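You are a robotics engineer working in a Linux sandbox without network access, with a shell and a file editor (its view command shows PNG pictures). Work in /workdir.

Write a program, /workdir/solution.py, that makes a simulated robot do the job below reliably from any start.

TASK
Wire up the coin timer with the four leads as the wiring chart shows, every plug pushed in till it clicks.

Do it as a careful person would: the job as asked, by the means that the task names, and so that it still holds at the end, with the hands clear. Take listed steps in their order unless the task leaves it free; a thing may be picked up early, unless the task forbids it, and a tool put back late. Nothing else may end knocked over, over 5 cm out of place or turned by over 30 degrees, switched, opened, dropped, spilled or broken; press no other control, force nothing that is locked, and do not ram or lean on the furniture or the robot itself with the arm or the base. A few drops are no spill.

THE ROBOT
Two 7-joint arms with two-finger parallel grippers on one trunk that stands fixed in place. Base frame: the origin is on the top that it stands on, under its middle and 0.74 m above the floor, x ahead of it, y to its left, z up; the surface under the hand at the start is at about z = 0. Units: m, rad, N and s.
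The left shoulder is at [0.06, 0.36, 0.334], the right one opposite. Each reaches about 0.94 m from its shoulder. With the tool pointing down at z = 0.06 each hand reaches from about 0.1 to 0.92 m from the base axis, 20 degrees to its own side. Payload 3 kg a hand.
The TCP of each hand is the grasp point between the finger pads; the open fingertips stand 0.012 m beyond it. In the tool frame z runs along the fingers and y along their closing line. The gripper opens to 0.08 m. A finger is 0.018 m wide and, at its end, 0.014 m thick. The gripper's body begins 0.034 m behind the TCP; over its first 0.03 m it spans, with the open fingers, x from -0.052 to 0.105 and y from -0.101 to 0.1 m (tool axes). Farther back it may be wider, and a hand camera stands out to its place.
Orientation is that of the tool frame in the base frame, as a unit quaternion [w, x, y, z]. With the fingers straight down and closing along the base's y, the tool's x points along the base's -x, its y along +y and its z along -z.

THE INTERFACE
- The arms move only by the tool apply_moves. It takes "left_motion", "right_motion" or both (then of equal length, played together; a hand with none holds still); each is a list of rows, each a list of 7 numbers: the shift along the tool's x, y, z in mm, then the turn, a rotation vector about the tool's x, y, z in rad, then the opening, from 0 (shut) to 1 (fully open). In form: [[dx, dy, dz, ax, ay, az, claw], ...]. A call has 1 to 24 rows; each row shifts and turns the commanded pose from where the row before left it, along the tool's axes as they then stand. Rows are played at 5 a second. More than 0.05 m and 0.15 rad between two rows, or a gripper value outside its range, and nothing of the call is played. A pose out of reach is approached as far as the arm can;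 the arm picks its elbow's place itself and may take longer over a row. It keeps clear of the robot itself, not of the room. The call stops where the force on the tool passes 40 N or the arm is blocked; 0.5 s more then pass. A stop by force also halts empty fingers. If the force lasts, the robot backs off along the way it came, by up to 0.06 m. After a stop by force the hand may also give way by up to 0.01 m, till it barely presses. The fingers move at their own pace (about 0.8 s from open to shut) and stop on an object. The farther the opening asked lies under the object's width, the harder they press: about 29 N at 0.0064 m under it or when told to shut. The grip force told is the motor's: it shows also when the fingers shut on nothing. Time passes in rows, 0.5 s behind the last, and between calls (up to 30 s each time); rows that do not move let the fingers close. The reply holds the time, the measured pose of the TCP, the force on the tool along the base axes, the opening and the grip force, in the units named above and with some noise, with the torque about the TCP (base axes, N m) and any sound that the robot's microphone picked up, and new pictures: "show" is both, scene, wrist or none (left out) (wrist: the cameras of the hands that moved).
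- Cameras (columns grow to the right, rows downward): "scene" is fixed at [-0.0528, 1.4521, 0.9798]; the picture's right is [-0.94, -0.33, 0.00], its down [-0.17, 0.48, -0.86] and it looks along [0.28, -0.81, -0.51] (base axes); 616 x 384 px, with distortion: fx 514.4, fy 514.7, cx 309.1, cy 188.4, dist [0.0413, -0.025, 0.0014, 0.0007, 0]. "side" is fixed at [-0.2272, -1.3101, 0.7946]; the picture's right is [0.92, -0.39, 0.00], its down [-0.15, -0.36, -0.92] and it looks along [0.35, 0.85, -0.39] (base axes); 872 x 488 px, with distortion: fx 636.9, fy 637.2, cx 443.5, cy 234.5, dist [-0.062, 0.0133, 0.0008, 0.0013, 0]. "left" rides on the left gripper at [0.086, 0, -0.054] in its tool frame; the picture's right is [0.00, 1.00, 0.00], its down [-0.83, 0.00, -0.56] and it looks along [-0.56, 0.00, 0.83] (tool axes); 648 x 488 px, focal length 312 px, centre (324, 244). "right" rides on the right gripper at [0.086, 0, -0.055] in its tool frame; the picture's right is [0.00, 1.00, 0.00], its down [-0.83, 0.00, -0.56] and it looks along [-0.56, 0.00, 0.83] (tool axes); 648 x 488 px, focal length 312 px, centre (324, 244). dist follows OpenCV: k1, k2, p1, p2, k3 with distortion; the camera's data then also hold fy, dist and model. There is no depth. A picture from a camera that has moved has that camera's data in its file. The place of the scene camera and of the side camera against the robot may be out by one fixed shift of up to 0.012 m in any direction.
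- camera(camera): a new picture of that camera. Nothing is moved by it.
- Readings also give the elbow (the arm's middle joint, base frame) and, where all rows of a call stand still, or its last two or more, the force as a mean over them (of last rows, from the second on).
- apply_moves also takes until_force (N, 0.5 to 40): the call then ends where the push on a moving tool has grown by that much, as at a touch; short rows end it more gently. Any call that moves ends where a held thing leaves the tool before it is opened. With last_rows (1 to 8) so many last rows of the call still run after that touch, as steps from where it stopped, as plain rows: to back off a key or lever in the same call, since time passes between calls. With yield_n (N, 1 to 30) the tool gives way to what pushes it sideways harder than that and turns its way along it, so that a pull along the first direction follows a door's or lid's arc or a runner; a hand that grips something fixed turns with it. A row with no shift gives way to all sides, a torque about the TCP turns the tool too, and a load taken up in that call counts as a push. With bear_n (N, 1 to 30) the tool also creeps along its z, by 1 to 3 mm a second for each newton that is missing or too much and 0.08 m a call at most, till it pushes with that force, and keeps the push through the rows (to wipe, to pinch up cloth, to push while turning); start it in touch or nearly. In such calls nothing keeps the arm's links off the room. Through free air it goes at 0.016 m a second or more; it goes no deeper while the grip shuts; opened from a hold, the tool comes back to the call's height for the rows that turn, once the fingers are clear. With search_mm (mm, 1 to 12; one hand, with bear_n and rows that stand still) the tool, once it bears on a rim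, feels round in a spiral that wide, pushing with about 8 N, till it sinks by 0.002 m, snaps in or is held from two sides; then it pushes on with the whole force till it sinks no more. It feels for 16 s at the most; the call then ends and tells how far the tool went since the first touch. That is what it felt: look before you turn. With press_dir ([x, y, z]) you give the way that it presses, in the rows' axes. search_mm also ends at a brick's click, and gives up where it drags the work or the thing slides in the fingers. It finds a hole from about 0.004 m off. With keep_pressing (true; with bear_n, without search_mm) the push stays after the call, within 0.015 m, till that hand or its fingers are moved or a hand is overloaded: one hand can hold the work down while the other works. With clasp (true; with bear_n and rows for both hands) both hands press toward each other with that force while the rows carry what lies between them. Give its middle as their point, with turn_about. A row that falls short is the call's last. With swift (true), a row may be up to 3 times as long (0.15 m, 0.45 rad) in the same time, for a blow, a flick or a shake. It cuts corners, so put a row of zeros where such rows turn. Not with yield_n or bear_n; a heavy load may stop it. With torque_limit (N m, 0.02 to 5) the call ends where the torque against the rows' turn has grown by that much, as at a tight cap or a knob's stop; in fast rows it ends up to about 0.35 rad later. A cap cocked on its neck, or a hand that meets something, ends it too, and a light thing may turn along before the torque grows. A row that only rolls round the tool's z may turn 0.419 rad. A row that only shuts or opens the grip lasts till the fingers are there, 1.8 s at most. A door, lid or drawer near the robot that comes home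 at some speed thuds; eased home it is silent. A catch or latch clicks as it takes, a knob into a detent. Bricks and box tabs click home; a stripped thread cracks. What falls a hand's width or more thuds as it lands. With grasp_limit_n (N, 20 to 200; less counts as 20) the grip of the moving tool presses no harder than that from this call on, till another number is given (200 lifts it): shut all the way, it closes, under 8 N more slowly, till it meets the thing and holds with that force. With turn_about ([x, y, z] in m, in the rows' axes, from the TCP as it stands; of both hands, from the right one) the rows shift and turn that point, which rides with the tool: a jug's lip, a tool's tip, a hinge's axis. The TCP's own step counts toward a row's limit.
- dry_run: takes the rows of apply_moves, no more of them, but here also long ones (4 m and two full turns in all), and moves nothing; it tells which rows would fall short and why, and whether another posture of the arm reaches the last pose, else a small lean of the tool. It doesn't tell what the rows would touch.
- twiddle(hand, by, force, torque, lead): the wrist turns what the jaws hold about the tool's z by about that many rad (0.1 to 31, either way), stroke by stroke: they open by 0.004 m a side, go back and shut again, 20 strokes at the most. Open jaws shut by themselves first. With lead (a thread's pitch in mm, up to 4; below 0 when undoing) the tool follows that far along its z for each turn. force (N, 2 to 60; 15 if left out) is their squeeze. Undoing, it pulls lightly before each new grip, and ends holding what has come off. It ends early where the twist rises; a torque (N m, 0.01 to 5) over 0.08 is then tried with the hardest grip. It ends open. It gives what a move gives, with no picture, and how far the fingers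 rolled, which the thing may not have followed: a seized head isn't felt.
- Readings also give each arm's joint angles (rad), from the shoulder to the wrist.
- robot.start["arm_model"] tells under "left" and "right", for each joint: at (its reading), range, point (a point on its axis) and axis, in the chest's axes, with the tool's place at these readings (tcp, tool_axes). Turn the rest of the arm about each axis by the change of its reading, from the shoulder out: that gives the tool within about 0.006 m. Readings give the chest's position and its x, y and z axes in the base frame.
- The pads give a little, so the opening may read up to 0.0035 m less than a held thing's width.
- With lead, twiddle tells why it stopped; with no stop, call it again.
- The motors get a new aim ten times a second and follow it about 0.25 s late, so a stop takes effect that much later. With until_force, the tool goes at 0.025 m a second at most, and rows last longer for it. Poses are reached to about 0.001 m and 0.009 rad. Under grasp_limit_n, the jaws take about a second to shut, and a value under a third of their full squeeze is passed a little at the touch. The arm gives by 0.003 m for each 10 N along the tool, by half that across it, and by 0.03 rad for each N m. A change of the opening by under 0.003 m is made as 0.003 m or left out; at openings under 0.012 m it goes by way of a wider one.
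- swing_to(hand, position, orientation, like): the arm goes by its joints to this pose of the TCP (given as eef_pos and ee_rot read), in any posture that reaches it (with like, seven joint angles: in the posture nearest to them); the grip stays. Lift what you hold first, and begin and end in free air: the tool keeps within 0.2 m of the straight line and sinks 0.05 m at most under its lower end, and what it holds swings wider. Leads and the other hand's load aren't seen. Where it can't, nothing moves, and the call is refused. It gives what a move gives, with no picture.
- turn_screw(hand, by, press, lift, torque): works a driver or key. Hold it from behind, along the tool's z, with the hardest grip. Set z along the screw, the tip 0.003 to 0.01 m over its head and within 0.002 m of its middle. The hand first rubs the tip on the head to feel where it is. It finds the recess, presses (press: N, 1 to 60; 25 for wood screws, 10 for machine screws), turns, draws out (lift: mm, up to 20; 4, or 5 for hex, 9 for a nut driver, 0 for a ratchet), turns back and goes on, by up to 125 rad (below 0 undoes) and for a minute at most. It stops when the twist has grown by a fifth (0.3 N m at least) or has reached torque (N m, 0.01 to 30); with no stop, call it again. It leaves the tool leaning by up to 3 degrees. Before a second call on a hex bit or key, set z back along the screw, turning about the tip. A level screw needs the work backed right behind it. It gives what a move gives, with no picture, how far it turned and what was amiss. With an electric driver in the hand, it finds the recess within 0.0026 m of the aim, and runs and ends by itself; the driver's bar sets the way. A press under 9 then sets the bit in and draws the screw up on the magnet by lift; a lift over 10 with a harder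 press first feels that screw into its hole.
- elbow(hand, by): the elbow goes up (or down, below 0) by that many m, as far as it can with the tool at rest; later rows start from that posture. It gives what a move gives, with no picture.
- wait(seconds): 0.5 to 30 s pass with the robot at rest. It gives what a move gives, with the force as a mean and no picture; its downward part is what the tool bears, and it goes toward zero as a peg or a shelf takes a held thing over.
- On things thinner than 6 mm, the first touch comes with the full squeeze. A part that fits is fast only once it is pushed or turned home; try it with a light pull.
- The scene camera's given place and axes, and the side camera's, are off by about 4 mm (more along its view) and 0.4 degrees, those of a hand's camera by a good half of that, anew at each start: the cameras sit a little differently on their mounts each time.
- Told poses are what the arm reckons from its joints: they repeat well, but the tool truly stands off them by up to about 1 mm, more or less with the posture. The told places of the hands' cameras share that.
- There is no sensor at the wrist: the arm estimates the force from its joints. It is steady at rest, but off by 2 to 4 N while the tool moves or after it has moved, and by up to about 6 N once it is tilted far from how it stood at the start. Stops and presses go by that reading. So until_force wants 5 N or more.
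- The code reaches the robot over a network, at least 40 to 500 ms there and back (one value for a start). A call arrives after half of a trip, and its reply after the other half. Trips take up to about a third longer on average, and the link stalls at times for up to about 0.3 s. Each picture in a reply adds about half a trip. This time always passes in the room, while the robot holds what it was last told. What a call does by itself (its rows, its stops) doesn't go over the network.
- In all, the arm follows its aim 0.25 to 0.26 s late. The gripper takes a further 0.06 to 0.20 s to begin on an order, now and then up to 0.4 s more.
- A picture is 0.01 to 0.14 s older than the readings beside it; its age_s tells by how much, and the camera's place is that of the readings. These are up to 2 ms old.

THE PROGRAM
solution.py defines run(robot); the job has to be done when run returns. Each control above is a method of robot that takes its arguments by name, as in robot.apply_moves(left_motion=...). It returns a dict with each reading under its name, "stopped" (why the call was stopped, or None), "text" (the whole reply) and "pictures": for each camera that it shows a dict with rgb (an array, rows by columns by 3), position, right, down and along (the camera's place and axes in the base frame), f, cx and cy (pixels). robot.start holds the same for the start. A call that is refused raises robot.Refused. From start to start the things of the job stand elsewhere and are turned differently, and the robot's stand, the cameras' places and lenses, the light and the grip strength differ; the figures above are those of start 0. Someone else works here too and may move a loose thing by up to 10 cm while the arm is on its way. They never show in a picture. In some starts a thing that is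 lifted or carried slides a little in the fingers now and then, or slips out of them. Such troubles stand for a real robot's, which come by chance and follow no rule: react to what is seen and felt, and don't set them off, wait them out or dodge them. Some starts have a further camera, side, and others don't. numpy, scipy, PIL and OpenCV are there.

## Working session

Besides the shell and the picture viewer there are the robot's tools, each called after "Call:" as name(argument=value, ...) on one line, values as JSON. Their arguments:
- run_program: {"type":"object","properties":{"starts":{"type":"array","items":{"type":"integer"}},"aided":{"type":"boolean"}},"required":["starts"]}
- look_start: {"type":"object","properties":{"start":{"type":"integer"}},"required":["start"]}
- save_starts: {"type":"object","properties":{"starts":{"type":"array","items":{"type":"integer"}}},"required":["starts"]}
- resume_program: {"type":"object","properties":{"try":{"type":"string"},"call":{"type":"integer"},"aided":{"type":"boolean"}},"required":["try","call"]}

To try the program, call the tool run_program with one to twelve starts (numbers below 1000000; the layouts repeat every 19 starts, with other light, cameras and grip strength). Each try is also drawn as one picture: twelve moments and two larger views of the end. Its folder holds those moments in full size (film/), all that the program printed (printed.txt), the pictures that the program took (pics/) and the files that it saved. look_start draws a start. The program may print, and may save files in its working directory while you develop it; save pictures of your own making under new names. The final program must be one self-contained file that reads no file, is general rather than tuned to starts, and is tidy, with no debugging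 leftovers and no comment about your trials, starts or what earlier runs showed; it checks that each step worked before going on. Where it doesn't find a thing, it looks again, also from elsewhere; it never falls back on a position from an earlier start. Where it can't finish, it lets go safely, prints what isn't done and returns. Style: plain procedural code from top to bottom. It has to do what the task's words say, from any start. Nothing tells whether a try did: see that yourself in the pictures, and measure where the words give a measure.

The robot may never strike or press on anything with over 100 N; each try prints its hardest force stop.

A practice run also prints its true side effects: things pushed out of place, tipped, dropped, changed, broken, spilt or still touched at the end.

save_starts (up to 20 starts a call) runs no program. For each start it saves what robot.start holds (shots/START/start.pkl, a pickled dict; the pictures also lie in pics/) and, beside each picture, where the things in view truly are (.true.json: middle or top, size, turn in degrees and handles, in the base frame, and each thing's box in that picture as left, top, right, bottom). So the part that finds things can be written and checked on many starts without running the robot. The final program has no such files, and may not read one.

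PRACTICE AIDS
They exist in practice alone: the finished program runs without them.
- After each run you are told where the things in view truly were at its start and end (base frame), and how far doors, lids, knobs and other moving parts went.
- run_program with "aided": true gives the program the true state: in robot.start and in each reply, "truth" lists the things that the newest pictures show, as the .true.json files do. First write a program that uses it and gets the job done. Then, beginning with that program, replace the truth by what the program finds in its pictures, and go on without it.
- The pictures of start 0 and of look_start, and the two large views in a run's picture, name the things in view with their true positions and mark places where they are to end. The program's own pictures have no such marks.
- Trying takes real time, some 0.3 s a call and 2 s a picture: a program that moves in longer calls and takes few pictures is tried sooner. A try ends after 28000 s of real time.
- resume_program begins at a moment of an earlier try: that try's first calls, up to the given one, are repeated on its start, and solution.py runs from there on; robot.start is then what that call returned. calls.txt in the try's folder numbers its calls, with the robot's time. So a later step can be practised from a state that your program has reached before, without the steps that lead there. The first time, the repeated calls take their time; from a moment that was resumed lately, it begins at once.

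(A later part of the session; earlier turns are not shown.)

```bash
cd /workdir; ls; ls dev; wc -l dev/main.py dev/hook.py; sed -n 1,330p dev/main.py
```

```text
__pycache__
dev
pics
runs
shots
solution.py
start0
bk.py
cam.py
e1.py
e10.py
e2.py
e3.py
e4.py
e5.py
e6.py
e7.py
e8.py
e9.py
ev.py
hook.py
kin.py
layouts.pkl
lg.py
lib0.py
lib1.py
lib2.py
m0.jpg
m1.jpg
m_left.jpg
m_right.jpg
m_scene.jpg
m_side.jpg
main.py
main_v1.py
main_v2.py
mk.sh
mont.py
off.py
per.py
picks.pkl
res.npy
rs.py
s.png
sheet.py
show.py
sim.py
survey.pkl
sv.py
t1.py
t10.py
t11.py
t12.py
t13.py
t14.py
t15.py
t16.py
t17.py
t18.py
t19.py
t2.py
t20.py
t21.py
t22.py
t23.py
t24.py
t3.py
t4.py
t5.py
t6.py
t7.py
t8.py
t9.py
x1.py
 1089 dev/main.py
   99 dev/hook.py
 1188 total
"""Wire the coin timer: push both plugs of each of the four leads into their ports till they click.

The hand cameras find the rig and the plugs. One arm works at a time while the other waits aside.
After every step the bench is looked over again, and the next step is chosen from what is seen.
Lengths are in metres and angles in degrees, in the base frame, unless a comment says otherwise.
"""
from itertools import permutations, product
from types import SimpleNamespace

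import cv2
import numpy as np
from scipy.spatial.transform import Rotation

# The wiring chart: each lead's two ports, the left one first.
WIRING = {
    'red': ('POWER SUPPLY', 'timer POWER'),
    'yellow': ('COIN ACCEPTOR', 'timer COIN'),
    'green': ('timer LOCK', 'LID LOCK'),
    'blue': ('timer VALVE', 'WATER VALVE'),
}
# The rig: how far each port lies to the left of the timer's middle, and how high.
PORTS = {
    'POWER SUPPLY': .267, 'COIN ACCEPTOR': .163, 'timer POWER': .0727, 'timer LOCK': .0242,
    'timer COIN': -.0242, 'timer VALVE': -.0727, 'LID LOCK': -.163, 'WATER VALVE': -.267,
}
PORT_Z = .0422
LEAD = {port: colour for colour, ports in WIRING.items() for port in ports}
MATE = {port: mate for ports in WIRING.values() for port, mate in (ports, ports[::-1])}
# The leads: the range of hues of each, which ones have flat tips, and a plug's body.
HUES = {'red': (-14, 12), 'yellow': (45, 66), 'green': (82, 150), 'blue': (215, 242)}
FLAT = ('yellow', 'green')
BODY = np.array([.028, .016, .014])

# A plug is held at its rear, fingers leaning forward, so that the hand stays clear of the boxes.
LEAN = 30
HOLD = np.array([-.0125, 0, .0092])
OPEN, AJAR, SHUT = .08, .026, 0.
CARRY_Z, SHALLOW = .08, .0025
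# A lead's length between its plugs, and how far apart they can be before the one drags the other.
LENGTH, SPAN = .42, .29
MOST_STEPS, BEAM = 45, 20
HANDS = ('left', 'right')
PARKED = np.array([0, -.1, -1.15, 1.9, 0, 1.4, -.8])
# Edges of a dark finger pad in mm (tool axes, y from its inner face): from, to, outward.
PAD_EDGES = [
    ((9, 9.6, -4), (9, 9.6, 9), (0, 1, 0)),
    ((8, 8.55, -5), (-8, 9.25, -4.6), (0, 1, 0)),
    ((9, 1, 10.1), (9, 8.5, 10.1), (0, 0, 1)),
    ((-9, 1.5, -4.6), (-9, 8, -4.6), (0, 0, -1)),
    ((-9, .7, -3), (-9, .7, 2), (0, -1, 0)),
]
X, Y, Z = np.eye(3)
norm = np.linalg.norm


class Stuck(Exception):
    """The work cannot go on."""


# ---------------------------------------------------------------- geometry

def grid(*axes):
    return np.stack(np.meshgrid(*axes, indexing='ij'), -1)


def ramp(value, zero, one):
    return np.clip((value - zero) / (one - zero), 0, 1)


def wrap(angle):
    return (angle + 180) % 360 - 180


def turned(heading, rise=0):
    """Axes whose x points along a heading and rises by an angle."""
    return Rotation.from_euler('ZY', [heading, -rise], degrees=True).as_matrix()


def tool(heading, lean):
    """The tool's axes with the fingers leaning from straight down toward a heading."""
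    return turned(heading, lean) @ np.diag([-1., 1, -1])


def turn_between(a, b):
    return Rotation.from_matrix(a.T @ b).as_rotvec()


def steps(path, shift, turn):
    """A path of poses (place, axes), cut into steps no longer than shift and turn (rad)."""
    poses = [path[0]]
    for (p, a), (q, b) in zip(path, path[1:]):
        spin = turn_between(a, b)
        count = int(max(norm(q - p) / shift, norm(spin) / turn)) + 1
        for part in np.arange(1, count + 1) / count:
            poses.append((p + (q - p) * part, a @ Rotation.from_rotvec(spin * part).as_matrix()))
    return poses


def port_place(s, port):
    return np.array([s.face, s.middle + PORTS[port], PORT_Z])


def seated_plug(s, port):
    """A plug is [x, y, z, heading] of its body's middle."""
    return np.append(port_place(s, port) - X * BODY[0] / 2, 0)


# ---------------------------------------------------------------- room for the hand and the arm

def hand_boxes(opening):
    """The hand as boxes (low corner, high corner) in the tool's axes."""
    half = opening * 500
    boxes = [((-20, -101, -105), (20, 101, -36)), ((-52, -17, -88), (-20, 17, -45)),
             ((76, -14, -80), (104, 14, -48)), ((-45, -75, -230), (45, 75, -105))]
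    for side in (1, -1):
        boxes += [((-9, side * half, -6), (9, side * (half + 14), 11)),
                  ((-10, side * (half + 9), -36), (10, side * (half + 26), -16))]
    return np.sort(np.array(boxes), axis=1) / 1000


def hand_points(places, axes, opening):
    points = np.concatenate([grid(*np.linspace(*box, 3).T).reshape(-1, 3) for box in hand_boxes(opening)])
    return points @ axes.transpose(0, 2, 1) + places[:, None]


def room(s, points):
    """How far points are from the rig, from all that stands beyond and beside it, and from the arms' feet."""
    x, y, z = np.moveaxis(points - [s.face, s.middle, 0], -1, 0)
    foot = np.hypot(points[..., 0] - .06, np.abs(points[..., 1]) - .36)
    pole = np.hypot(points[..., 0] - .05 + .25 * z, points[..., 1])
    return np.min([
        np.max([-.016 - x, np.abs(y) - .33, z - .011], 0),
        np.max([-x, np.abs(y) - .31, z - .135], 0),
        np.maximum(.08 - x, z - .35),
        np.maximum(y + .374, z - .26),
        np.maximum(.58 - y, z - .35),
        np.maximum(foot - .085, z - .3),
        pole - np.where(z < .14, .07, .04),
    ], 0)


def hand_fits(s, path, opening, plugs=(), margin=.002):
    """Whether the hand goes along a path without meeting the bench, the rig or these plugs."""
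    places, axes = map(np.array, zip(*steps(path, .008, .08)))
    points = hand_points(places, axes, opening)
    if points[..., 2].min() < 0 or room(s, points).min() < margin:
        return False
    boxes = hand_boxes(opening)
    for plug in plugs:
        skin = grid(np.linspace(-.02, .02, 7), [-.006, 0, .006], [0, .006]).reshape(-1, 3)
        local = (plug[:3] + skin @ turned(plug[3]).T - places[:, None]) @ axes
        local = local.reshape(-1, 1, 3)
        if ((local > boxes[:, 0]) & (local < boxes[:, 1])).all(2).any():
            return False
    return True


def arm_shape(s, hand, joints):
    """For rows of joint angles: the tool's place and axes, and a point and the axis of each joint."""
    model = s.robot.start['arm_model'][hand]
    turn = np.tile(np.array(s.robot.start['chest axes']).T, (len(joints), 1, 1))
    shift = np.array(s.robot.start['chest position'])
    points, axes = [], []
    for point, axis, angle in zip(model['point'], model['axis'], (joints - model['at']).T):
        points.append(turn @ point + shift)
        axes.append(turn @ axis)
        turn = turn @ Rotation.from_rotvec(np.outer(angle, axis) / norm(axis)).as_matrix()
        shift = points[-1] - turn @ point
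    return turn @ model['tcp'] + shift, turn @ np.array(model['tool_axes']).T, np.stack(points, 1), np.stack(axes, 1)


def arm_room(s, points):
    """The least room round the forearm and the wrist, also from the robot itself; the elbow has to stay high."""
    links = np.concatenate([np.linspace(points[:, 3], points[:, 4], 6, axis=1), points[:, 6:]], 1)
    other_arm = norm(links[..., :2] - points[:, :1, :2] * [1, -1], axis=2) - .095
    head = norm(links - [.03, 0, .38], axis=2) - .115
    around = np.min([room(s, links), other_arm, head], (0, 2)) - .06
    return np.min([around, points[:, 3, 2] - .3, points[:, 3, 0] + .22], 0)


def reach(s, hand, joints, pose, rounds):
    """Least joint steps to a pose, as the arm takes them: the new joints, and how far (rad) from trouble."""
    low, high = np.array(s.robot.start['arm_model'][hand]['range']).T
    for _ in range(rounds):
        place, axes, points, spins = arm_shape(s, hand, joints)
        miss = np.c_[pose[0] - place, Rotation.from_matrix(pose[1] @ axes.transpose(0, 2, 1)).as_rotvec()]
        effect = np.concatenate([np.cross(spins, place[:, None] - points), spins], 2)
        square = effect.transpose(0, 2, 1) @ effect + 1e-5 * np.eye(6)
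        step = (effect @ np.linalg.solve(square, miss[..., None]))[..., 0]
        joints = np.clip(joints + step * .4 / np.maximum(np.abs(step).max(1, keepdims=True), .4), low, high)
    # The elbow's bend follows from the reach alone, so it may come closer to its stop.
    spare = np.minimum(joints - low, high - joints) * [1, 1, 1, 1.5, 1, 1, 1]
    slack = np.minimum(spare.min(1), 10 * arm_room(s, points))
    return joints, np.where(norm(miss, axis=1) < .002, slack, -1)


def slack_along(s, hand, joints, path):
    """For rows of joint angles, the least distance (rad) from trouble as the tool follows a path."""
    joints, slack = reach(s, hand, joints, path[0], 3)
    for pose in steps(path, .025, .1):
        going = slack > .1
        if going.any():
            joints[going], here = reach(s, hand, joints[going], pose, 3)
            slack[going] = np.minimum(slack[going], here)
    return slack


def postures(s, path, hands):
    """Hands and first postures from which a path can be followed, the easiest first."""
    found = []
    for hand in hands:
        now = np.array(s.now[hand + '_joint angles'])
        seeds = s.dice.uniform([-1.5, -1, -2, 1, -2.8, -.5, -3.6], [2.8, 1.5, 2.5, 3, 2.8, 2, 2], (300, 7))
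        first, _ = reach(s, hand, np.vstack([now, seeds]), path[0], 25)
        slack = slack_along(s, hand, first, path)
        worth = np.minimum(slack, .45) - .025 * np.abs(first - now).max(1) + .05 * (hand == s.hand)
        found += [(worth[row], hand, first[row]) for row in np.flatnonzero(slack > .1)]
    choices = []
    for _, hand, posture in sorted(found, key=lambda choice: -choice[0]):
        if all(hand != other or np.abs(posture - like).max() > .6 for other, like in choices):
            choices.append((hand, posture))
    return choices


# ---------------------------------------------------------------- moving

def tool_pose(s, hand=None):
    hand = hand or s.hand
    w, *xyz = s.now[hand + '_ee_rot']
    return np.array(s.now[hand + '_eef_pos']), Rotation.from_quat([*xyz, w]).as_matrix()


def width(s):
    return s.now[s.hand + '_width']


def play(s, rows, **options):
    """Plays rows with the working hand; tells whether they ran through."""
    for first in range(0, len(rows), 24):
        s.now = s.robot.apply_moves(**{s.hand + '_motion': rows[first:first + 24]}, **options)
        s.clicked |= 'snap' in str(s.now.get('heard'))
        if s.now['stopped']:
            return False
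    return True


def rows_along(s, path, opening, shift, turn):
    poses = steps([tool_pose(s)] + path, shift, turn)
    return np.array([[*(a.T @ (q - p) * 1000), *turn_between(a, b), min(opening / OPEN, 1)]
                     for (p, a), (q, b) in zip(poses, poses[1:])]).tolist()


def move(s, path, opening, shift=.025, **options):
    """Moves the working hand along a path of poses; tells whether it got to the end."""
    through = play(s, rows_along(s, path, opening, shift, .12), **options)
    place, axes = tool_pose(s)
    return through and norm(place - path[-1][0]) < .004 and norm(turn_between(axes, path[-1][1])) < .04


def can_follow(s, path):
    """Whether the arm can follow a path from where it stands, by its own reckoning too."""
    if slack_along(s, s.hand, np.array([s.now[s.hand + '_joint angles']]), [tool_pose(s)] + path)[0] < .1:
        return False
    cuts = (rows_along(s, path, AJAR, shift, 5 * shift) for shift in (.04, .07, .12, 1))
    rows = next(rows for rows in cuts if len(rows) <= 24)
    return 'fall short' not in s.robot.dry_run(**{s.hand + '_motion': rows})['text']


def grip(s, opening):
    play(s, [[0] * 6 + [opening / OPEN]] * 2)


def swing(s, goal, pose=None):
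    """Takes the working arm through free air to a posture, in hops short enough to know its way."""
    now = np.array(s.now[s.hand + '_joint angles'])
    low, high = np.array(s.robot.start['arm_model'][s.hand]['range']).T
    for spread in np.linspace(0, .8, 80):
        via = np.clip((now + goal) / 2 + s.dice.normal(0, spread, 7), low + .1, high - .1)
        places, axes, points, _ = arm_shape(s, s.hand, np.r_[np.linspace(now, via, 25), np.linspace(via, goal, 25)])
        outline = hand_points(places, axes, OPEN)
        clear = np.min([room(s, outline).min(1), outline[..., 2].min(1) - .1, arm_room(s, points) + .03], 0)
        if clear.min() > min(.025, clear[0] - .003, clear[-1] - .003):
            break
    else:
        return False
    route = [now, via, goal] if spread else [now, goal]
    hops = np.concatenate([np.linspace(a, b, int(np.abs(b - a).max() / .9) + 2)[1:] for a, b in zip(route, route[1:])])
    poses = list(zip(*arm_shape(s, s.hand, hops)[:2]))
    for hop, (place, axes) in zip(hops, poses[:-1] + [pose or poses[-1]]):
        quaternion = np.roll(Rotation.from_matrix(axes).as_quat(), 1)
        try:
            s.now = s.robot.swing_to(hand=s.hand, position=place.tolist(), orientation=quaternion.tolist(), like=hop.tolist())
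        except s.robot.Refused:
            return False
        if s.now['stopped']:
            return False
    return True


def heading_of(axes):
    return np.degrees(np.arctan2(-axes[0, 1], axes[1, 1]))


def rise(s):
    """Takes the working hand back from the rig and up into free air."""
    place, axes = tool_pose(s)
    if place[2] < .19:
        back = place - axes @ Z * .03 + Z * .01
        move(s, [(back, axes), (np.append(back[:2], .21), axes)], width(s), .02)


def begin(s, path, hands=HANDS):
    """Brings a hand that can follow a path to its first pose, with the other arm parked."""
    for hand, posture in postures(s, path, hands)[:5]:
        if hand != s.hand and swing(s, PARKED):
            s.hand = hand
        if hand == s.hand and swing(s, posture, path[0]) and (len(path) == 1 or can_follow(s, path[1:])):
            return True
    return False


# ---------------------------------------------------------------- seeing

def project(camera, points):
    rays = points - camera['position']
    depth = np.maximum(rays @ camera['along'], .001)
    return np.stack([camera['cx'] - .5 + camera['f'] * (rays @ camera['right']) / depth,
                     camera['cy'] - .5 + camera['f'] * (rays @ camera['down']) / depth], -1)
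```

```bash
cd /workdir; sed -n 330,720p dev/main.py
```

```text
def sample(camera, image, points, border=cv2.BORDER_CONSTANT):
    """The image's values at a two-dimensional array of points in space."""
    pixels = project(camera, points).astype(np.float32)
    return cv2.remap(image, pixels[..., 0], pixels[..., 1], cv2.INTER_LINEAR, borderMode=border)


def outline(camera, points):
    """The convex outline of some points in the picture, in sixteenths of a pixel."""
    return cv2.convexHull((project(camera, points.reshape(-1, 3)) * 16).clip(-1e6, 1e6).astype(np.int32))


def bench_points(s):
    """The bench in front of the rig, at the height of a plug's middle, every 2 mm."""
    return grid(np.arange(.08, s.face - .008, .002), s.middle + np.arange(-.38, .56, .002), [BODY[2] / 2])[:, :, 0]


def colour_masks(s, camera, faintest):
    """For each lead, how much each pixel looks like it (0 to 1). The bench serves as the grey."""
    rgb = cv2.GaussianBlur(camera['rgb'].astype(np.float32), (0, 0), .7)
    bench = sample(camera, rgb, bench_points(s)[::5, ::5])
    if camera['position'][2] > .3 and bench.any():
        s.grey[s.hand] = np.median(bench[bench.any(2)], 0) + 1
    grey = s.grey[s.hand]
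    hue, saturation, value = cv2.split(cv2.cvtColor(rgb * np.float32(grey.mean() / grey), cv2.COLOR_RGB2HSV))
    vivid = ramp(saturation, .14, .32) * ramp(saturation * value, faintest, 3 * faintest)
    vivid = np.maximum(vivid, .8 * ramp(saturation, .06, .14) * ramp(value, 150, 190))
    # Yellow in the shade has the hue of the rig's wooden base, but is purer.
    wood = cv2.fillConvexPoly(np.ones_like(hue), outline(camera, grid([-.018, .02], [-.34, .34], [0, .012]) + [s.face, s.middle, 0]), 0, cv2.LINE_8, 4)
    hue += 14 * ramp(saturation + .4 * wood, .68, .82) * ((hue > 25) & (hue < 48))
    masks = {colour: vivid * ramp(np.abs(wrap(hue - (low + high) / 2)), (high - low) / 2 + 5, (high - low) / 2)
             for colour, (low, high) in HUES.items()}
    # Where red and green meet, they blend into yellow.
    masks['yellow'] *= 1 - np.minimum(*(cv2.dilate(masks[colour], np.ones((7, 7))) for colour in ('red', 'green')))
    return masks


def picture(s, faintest=10):
    """A new picture of the working hand's camera, with its corrected place and its colour masks."""
    camera = dict(s.robot.camera(camera=s.hand)['pictures'][s.hand])
    for key in ('position', 'right', 'down', 'along'):
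        camera[key] = np.array(camera[key], float)
    camera['grey'] = np.log(camera['rgb'].astype(np.float32).mean(2) + 20)
    camera['position'] += tool_pose(s)[1] @ s.camera_shift[s.hand]
    camera['masks'] = colour_masks(s, camera, faintest)
    return camera


def check_camera(s):
    """Finds how far the camera sits off its told place, from where it sees the open hand's pads."""
    camera = picture(s)
    place, axes = tool_pose(s)
    points = np.concatenate([np.linspace(a, b, 8) for a, b, _ in PAD_EDGES]) / 1000 + Y * width(s) / 2
    outward = np.repeat([edge[2] for edge in PAD_EDGES], 8, 0) / 1000
    points, outward = (np.r_[v, v * [1, -1, 1]] @ axes.T for v in (points, outward))
    shift = np.zeros(3)
    for span, gap in ((.01, 1.2), (.0016, .5), (.0004, .4)):
        shifts = shift + grid(*[np.linspace(-span, span, 21)] * 3).reshape(-1, 1, 3)
        inner, outer = (sample(camera, camera['grey'], place + points + side * outward - shifts) for side in (-gap, gap))
        contrast = np.tanh(2 * (outer - inner)).mean(1)
        shift = shifts[contrast.argmax(), 0]
    if contrast.max() > .55:
        s.camera_shift[s.hand] += axes.T @ shift
    return contrast.max() > .55


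def port_rim(flat, across, up):
    """A port's bright rim (0 to 1) at these distances from its middle."""
    off = np.maximum(np.abs(across) - .0073, np.abs(up) - .0057) if flat else np.hypot(across, up) - .004
    return np.exp(-(off / .0008) ** 2).astype(np.float32)


def find_timer(camera, faces, middles):
    """Where the picture shows the timer's row of four ports: how well, x of the face, y of the middle."""
    step = middles[1] - middles[0]
    across, ups = np.arange(-.094, .094, step), np.arange(-.024, .0145, step)
    y, z = np.moveaxis(grid(across, ups), -1, 0)
    drawing = np.full(y.shape + (3,), (25, 70, 115), np.float32)
    for colour, ports in WIRING.items():
        for offset in (PORTS[port] for port in ports if port.startswith('timer')):
            drawing[(np.abs(y - offset) < .014) & (np.abs(z) < .013)] = 20
            drawing += 70 * port_rim(colour in FLAT, y - offset, z)[..., None]
    ys = middles[0] + across[0] + step * np.arange(len(middles) + len(across) - 1)
    found = []
    for face in faces:
        front = sample(camera, camera['rgb'].astype(np.float32), grid([face], ys, PORT_Z + ups)[0])
        match = cv2.matchTemplate(front, drawing, cv2.TM_CCOEFF_NORMED)[:, 0] * ramp(front.std(), 3, 6)
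        found.append((match.max(), face, middles[match.argmax()]))
    return max(found)


def find_port(camera, place, flat):
    """A port's middle on the face near the place given, and how well it is seen."""
    inner, outer = np.arange(-36, 37) * .00025, np.arange(-52, 53) * .00025
    front = sample(camera, camera['grey'], place + grid([0], outer, outer)[0])
    rim = port_rim(flat, *np.moveaxis(grid(inner, inner), -1, 0))
    _, quality, _, (up, across) = cv2.minMaxLoc(cv2.matchTemplate(front, rim, cv2.TM_CCOEFF_NORMED))
    return place + np.array([0, across - 16, up - 16]) * .00025, quality


def plug_outline(camera, plug):
    """A plug's body and the start of its cable, as two convex outlines in the picture."""
    body = grid(*np.outer(BODY / 2 - .0004, [-1, 1])).reshape(-1, 3)
    ring = np.array([[0, 1, 0], [0, 0, 1], [0, -1, 0], [0, 0, -1]])
    tail = np.r_[ring * .004 - X * .014, ring * .0022 - X * .036]
    axes = turned(*plug[3:])
    return [outline(camera, plug[:3] + part @ axes.T) for part in (body, tail)]


def plug_cover(camera, plug, image):
    """The image's sum within a plug's outline, and the outline's area."""
    parts = plug_outline(camera, plug)
    corners = np.concatenate(parts)[:, 0] // 16
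    low = np.clip(corners.min(0) - 2, 0, np.array(image.shape[::-1]) - 1)
    patch = image[low[1]:max(corners[:, 1].max() + 3, low[1] + 1), low[0]:max(corners[:, 0].max() + 3, low[0] + 1)]
    inside = np.zeros(patch.shape, np.uint8)
    for part in parts:
        cv2.fillConvexPoly(inside, (part - low * 16).astype(np.int32), 255, cv2.LINE_AA, 4)
    return float((patch * inside).sum()) / 255, cv2.contourArea(parts[0]) / 256 * 1.25


def evidence(camera, colour):
    """1 where a pixel has the lead's colour, 0 where another lead may hide it, else -1."""
    own = camera['masks'][colour]
    hidden = cv2.dilate(np.max([camera['masks'][other] for other in WIRING if other != colour], 0), np.ones((3, 3)))
    return cv2.GaussianBlur(own - (1 - own) * (1 - hidden), (0, 0), .8)


def fit_plug(views, plug, free=(0, 1, 3)):
    """Shifts and turns a plug till its outline fits some (camera, evidence) best; gives it, and how well it fits."""
    areas = [plug_cover(camera, plug, image)[1] for camera, image in views]

    def fit(guess):
        return np.mean([plug_cover(camera, guess, image)[0] / area for (camera, image), area in zip(views, areas)])

    best = fit(plug)
    for size in (1, .5, .25, .12):
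        changes = np.diag([.002, .002, .002, 8, 4])[list(free), :len(plug)] * size
        for _ in range(12):
            score, guess = max(((fit(plug + change), plug + change) for change in np.r_[changes, -changes]), key=lambda pair: pair[0])
            if score <= best:
                break
            best, plug = score, guess
    return plug, best


def blot_out(camera, plug, image):
    for part in plug_outline(camera, plug):
        cv2.fillConvexPoly(image, part, -1, cv2.LINE_8, 4)
        cv2.polylines(image, [part], True, -1, 6, cv2.LINE_8, 4)


def find_plugs(s, camera, colour):
    """The plugs of a lead that lie on the bench in this picture, the clearest first."""
    image, bench = evidence(camera, colour), bench_points(s)
    seated = s.filled.intersection(WIRING[colour])
    for port in seated:
        blot_out(camera, seated_plug(s, port), image)
    plugs = []
    while len(plugs) + len(seated) < 2:
        top = sample(camera, image.clip(0), bench)
        blobs = cv2.GaussianBlur(top, (0, 0), 2.5) - 1.5 * cv2.blur(top, (31, 31))
        fits = []
        while not fits or (len(fits) < 12 and blobs.max() > .15):
            spot = bench[np.unravel_index(blobs.argmax(), blobs.shape)]
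            blobs[norm(bench - spot, axis=2) < .012] = -1
            guesses = [np.append(spot, heading) for heading in range(-180, 180, 20)]
            guesses.sort(key=lambda plug: np.divide(*plug_cover(camera, plug, image)))
            fits += [fit_plug([(camera, image)], guess) for guess in guesses[-3:] + [guesses[-1] + [0, 0, 0, 180]]]
        # A plug has little of its own colour round it.
        fits = [(plug, quality - 2 * max(0, clutter(camera, [colour], plug, .03, .03) - .3)) for plug, quality in fits]
        plug, quality = max(fits, key=lambda pair: pair[1])
        if quality < .15:
            break
        plugs.append(np.append(plug[:3], wrap(plug[3])))
        blot_out(camera, plug, image)
    return plugs


def follow_cable(camera, colour, plug):
    """Places and headings along the cable behind a plug, as far as it is clearly seen."""
    place, heading = plug[:3] * [1, 1, 0] + turned(plug[3]) @ [-.024, 0, .003], plug[3]
    trail = []
    for _ in range(7):
        headings = heading + np.arange(-24, 25, 3)
        backward = -np.array([turned(guess) @ X for guess in headings])
        ahead = place + backward[:, None] * np.linspace(.004, .022, 10)[:, None]
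        seen = sample(camera, camera['masks'][colour], ahead).mean(1)
        best = (seen - .002 * np.abs(headings - heading)).argmax()
        if seen[best] < .15:
            break
        place, heading = place + backward[best] * .01, headings[best]
        trail.append(np.append(place, heading))
    return trail


def clutter(camera, colours, spot, length, breadth):
    """The share of a patch of the bench round a spot that these leads cover."""
    patch = grid(np.arange(-length, length, .001), np.arange(-breadth, breadth, .001), [0])[:, :, 0]
    points = spot[:3] + patch @ turned(spot[3]).T
    return sum(float((sample(camera, camera['masks'][colour], points) > .4).mean()) for colour in colours)


def crossings(s, camera):
    """The pairs of leads (upper, lower) where the one is seen to interrupt the other."""
    bench = grid(np.arange(.08, s.face - .02, .0015), s.middle + np.arange(-.36, .34, .0015), [.003])[:, :, 0]
    tops = {colour: sample(camera, mask, bench) for colour, mask in camera['masks'].items()}
    lines = [np.outer([-11, -8, -5, 5, 8, 11], turned(heading)[:2, 0]).round().astype(int) for heading in range(0, 180, 8)]
    gaps = {colour: np.max([np.min([np.roll(top, shift, (0, 1)) for shift in line], 0) for line in lines], 0) - top
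            for colour, top in tops.items()}
    over = {(upper, lower): (tops[upper] * gaps[lower].clip(0)).sum() for upper, lower in permutations(WIRING, 2)}
    return {pair for pair in over if over[pair] > 1.5 + over[pair[::-1]]}


# ---------------------------------------------------------------- looking the bench over

def go_to(s, pose):
    """Takes whichever hand suits to a pose in free air."""
    rise(s)
    return begin(s, [pose], [s.hand]) or begin(s, [pose])


def get_ready(s):
    """Lifts both hands, checks their cameras and parks them."""
    for s.hand in HANDS:
        place, axes = tool_pose(s)
        move(s, [(np.append(place[:2], max(place[2], .44)), axes)], OPEN)
    for s.hand in HANDS:
        checked = check_camera(s)
        if not any(swing(s, PARKED) for _ in range(3)):
            raise Stuck('an arm cannot be moved aside')
        if not checked:
            check_camera(s)


def find_rig(s):
    """Finds the timer from high up, then measures it from nearer by."""
    for x, y in ((.28, .1), (.28, -.1), (.28, .3), (.2, .1), (.36, 0), (.36, .2)):
        if not go_to(s, (np.array([x, y, .38]), tool(0, 0))):
            continue
        quality, face, middle = find_timer(picture(s), np.arange(.28, .7, .004), np.arange(-.3, .5, .002))
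        if quality < .4:
            continue
        unknown, s.face, s.middle = (s.face, s.middle), face, middle
        if go_to(s, (np.array([face - .11, middle, .21]), tool(0, 12))):
            around = np.arange(-.02, .02, .0005)
            quality, s.face, s.middle = find_timer(picture(s), face + around, middle + around)
            if quality > .55:
                return
        s.face, s.middle = unknown
    raise Stuck('the timer was not found')


def cable_points(s, colour):
    """Points along a lead as the survey shows it. Near a port that holds it, it hangs above the bench."""
    points = bench_points(s)
    for port in s.filled.intersection(WIRING[colour]):
        near = np.abs(points[..., 1] - port_place(s, port)[1]) < .07
        points[near, 2] = (.003 + .039 * ramp(s.face - points[..., 0], .13, .045))[near]
    top = sample(s.view, s.view['masks'][colour], points)
    thin = (cv2.blur(top, (3, 3)) > .25) & (cv2.blur(top, (25, 25)) < .35) & (points[..., 0] < s.face - .025)
    return np.unique((points[thin][:, :2] / .008).round(), axis=0) * .008


def survey(s, offset):
    """Looks down on the bench: which ports hold their plug, and where the plug for each other port lies."""
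    if not go_to(s, (np.array([s.face - .09, s.middle + .03, .36]) + offset, tool(0, -34))):
        raise Stuck('no arm reaches over the bench')
    s.view = picture(s)
    shares = {port: np.divide(*plug_cover(s.view, seated_plug(s, port), s.view['masks'][LEAD[port]])) for port in PORTS}
    s.filled = {port for port in PORTS if shares[port] > (.25 if port in s.home else .5)}
    s.home &= s.filled
    s.loose = {}
    for colour, ports in WIRING.items():
        plugs, empty = find_plugs(s, s.view, colour), [port for port in ports if port not in s.filled]
        left = Y + sum(turned(plug[3]) @ Y for plug in plugs)
        plugs.sort(key=lambda plug: -plug[:3] @ left)
        if len(plugs) < len(empty):
            empty.sort(key=lambda port: sum(abs(port_place(s, port)[1] - plug[1]) for plug in plugs))
        s.loose.update(zip(empty, plugs))
    s.cables = {colour: cable_points(s, colour) for colour in WIRING}
    s.crossed = crossings(s, s.view)


# ---------------------------------------------------------------- planning
# The plugs are numbered by their ports, in the order of the chart, so that plug i ^ 1 is the mate of plug i.
# A layout tells for each plug the number of its place: i is its port, 8 + i where it lies now, the rest are spots.

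def list_places(s):
    """All places that the plugs may take. A plug that is not seen is taken to lie before its port."""
    seats = [seated_plug(s, port) for port in LEAD]
    lying = [s.loose.get(port, seat - [.1, 0, 0, 0]) for port, seat in zip(LEAD, seats)]
    spots = product([.05, .075, .1, .125, .15], np.arange(-.2625, .33, .0125))
    return np.array(seats + lying + [[s.face - back, s.middle + left, BODY[2] / 2, 0] for back, left in spots])


def layout_now(s):
    return tuple(i + 8 * (port not in s.filled) for i, port in enumerate(LEAD))


def sprung(i, plug, mate):
    """The heading that the stiff cable gives plug i, lying so far from its mate."""
    side, gap = 1 - 2 * (i % 2), plug[:2] - mate[:2]
    least = np.degrees(np.arctan2(-gap[0], side * gap[1])) + 330 * (norm(gap) - .16)
    return side * max(side * plug[3], least) if norm(gap) > .17 else plug[3]


def bow(ends):
    """Points along the cable between two plugs."""
    part = np.linspace(0, 1, 36)[:, None]
    chord = ends[0, :2] + (ends[1, :2] - ends[0, :2]) * part ** 2 * (3 - 2 * part)
    first, last = np.c_[np.cos(np.radians(ends[:, 3])), np.sin(np.radians(ends[:, 3]))]
    bows = chord - np.linspace(0, .8, 21)[:, None, None] * part * (1 - part) * (first * (1 - part) + last * part)
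    return bows[np.abs(norm(np.diff(bows, axis=1), axis=2).sum(1) - LENGTH).argmin()]


def foresee(s, i, pair):
    """What the lead of plugs i and i + 1 does in a pair of places.

    Gives how much (0 to 1) it hinders the fingers at each place, the places whose cable it would lie across,
    and by how much each of its own plugs is turned too far for the hand to fit before the rig.
    """
    if (i, pair) not in s.foreseen:
        ends, as_seen = s.places[list(pair)], pair == layout_now(s)[i:i + 2]
        for k in (0, 1):
            if pair[k] >= 8 and not as_seen:
                ends[k, 3] = sprung(k, ends[k], ends[1 - k])
        points = np.r_[ends[:, :2], s.cables[list(WIRING)[i // 2]] if as_seen else bow(ends)]
        widths = np.where(np.arange(len(points)) < 2, .024, .009)
        for seat in ends[np.array(pair) < 8]:
            widths = np.maximum(widths, .024 * ramp(norm(points - seat[:2], axis=1), .15, .1))
        dx, dy = (points[:, k] - s.places[:, k, None] for k in (0, 1))
        cos, sin = (turn(np.radians(s.places[:, 3:])) for turn in (np.cos, np.sin))
        ahead, aside = dx * cos + dy * sin, dy * cos - dx * sin
        clear = (np.hypot(np.maximum(np.abs(ahead + .004) - .02, 0), aside) - widths).min(1)
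        across = ((ahead < 0) & (ahead > -.16) & (np.abs(aside) < .012)).any(1)
        back = s.face - ends[:, 0]
        excess = np.abs(ends[:, 3]) - np.where(back < .095, np.degrees(np.arcsin(ramp(back, -.006, .095))), 90)
        s.foreseen[i, pair] = ramp(clear, .009 if as_seen else .016, 0), across, excess
    return s.foreseen[i, pair]


def others_on(s, layout, i):
    """How much the other leads hinder the fingers at each place."""
    return np.max([foresee(s, k, layout[k:k + 2])[0] for k in range(0, 8, 2) if k != i & 6], 0)


def troubles(s, layout, under, i):
    """How awkward (0 to 1) plug i is to grip, and what it costs to lift it from under other leads."""
    awkward = max(foresee(s, k, layout[k:k + 2])[0][layout[i]] for k in range(0, 8, 2) if k != i & 6)
    excess = foresee(s, i & 6, layout[i & 6:][:2])[2][i % 2]
    awkward = max(awkward, min(max(excess, 0) / 30, 1) ** 2, .35 * s.setbacks[list(LEAD)[i]] * (layout[i] == i + 8))
    lifting = 0
    for k in under[i]:
        # The lead will stay hooked into a finished one, which is the worse the farther apart they belong.
        apart = abs(s.places[k, 1] - s.places[i & 6, 1]) - .19
        lifting += .3 + 20 * max(apart, 0) if layout[k:k + 2] == (k, k + 1) else 1
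    return awkward, lifting


def moves_left(s, i, place, mate):
    """About how many moves a lead still takes, with plug i and its mate at these places (numbers or arrays)."""
    counts = []
    for k, first, second in ((i, place, mate), (i ^ 1, mate, place)):
        own, other = (s.places[k, :2] - s.places[at, :2] for at in (first, second))
        beyond = norm(other, axis=-1) - SPAN
        passes = other[..., 1] * (1 - 2 * (k % 2)) < .05
        counts.append((beyond > 0) * (1 + beyond + (norm(own, axis=-1) > SPAN - .07)) + 3 * passes)
    return (place >= 8) * 1 + (mate >= 8) + (place >= 8) * (mate >= 8) * np.minimum(*counts)


def placing_costs(s, layout, i):
    """What it costs to put plug i at each place. It must neither drag its mate nor pass it."""
    gap = s.places[:, :2] - s.places[layout[i ^ 1], :2]
    cost = ramp(norm(gap, axis=1), SPAN - .01, SPAN + .05) * (5 if layout[i ^ 1] >= 8 else 50)
    cost += 8 * ramp(gap[:, 1] * (1 - 2 * (i % 2)), .065, 0)
    cost[16:] += 2.5 * others_on(s, layout, i)[16:] + 2 * np.abs(s.face - .09 - s.places[16:, 0])
    cost[:16] += np.where(np.arange(16) == i, 0, np.inf)
    return cost + s.no_end[i] * (layout == layout_now(s)) * 100


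def best_spots(s, layout, i, count):
    """The best spots for plug i, apart from each other, with an eye to what the other leads will cover."""
    costs = placing_costs(s, layout, i) + moves_left(s, i, np.arange(len(s.places)), layout[i ^ 1])
    costs += others_on(s, tuple(range(8)), i) + np.abs(s.places[:, 1] - s.places[i, 1]) + s.no_start[i] * .9
    costs[:16] = np.inf
    spots = []
    for _ in range(count):
        spots.append(int(costs.argmin()))
        costs[norm(s.places[:, :2] - s.places[spots[-1], :2], axis=1) < .035] = np.inf
    return spots
```

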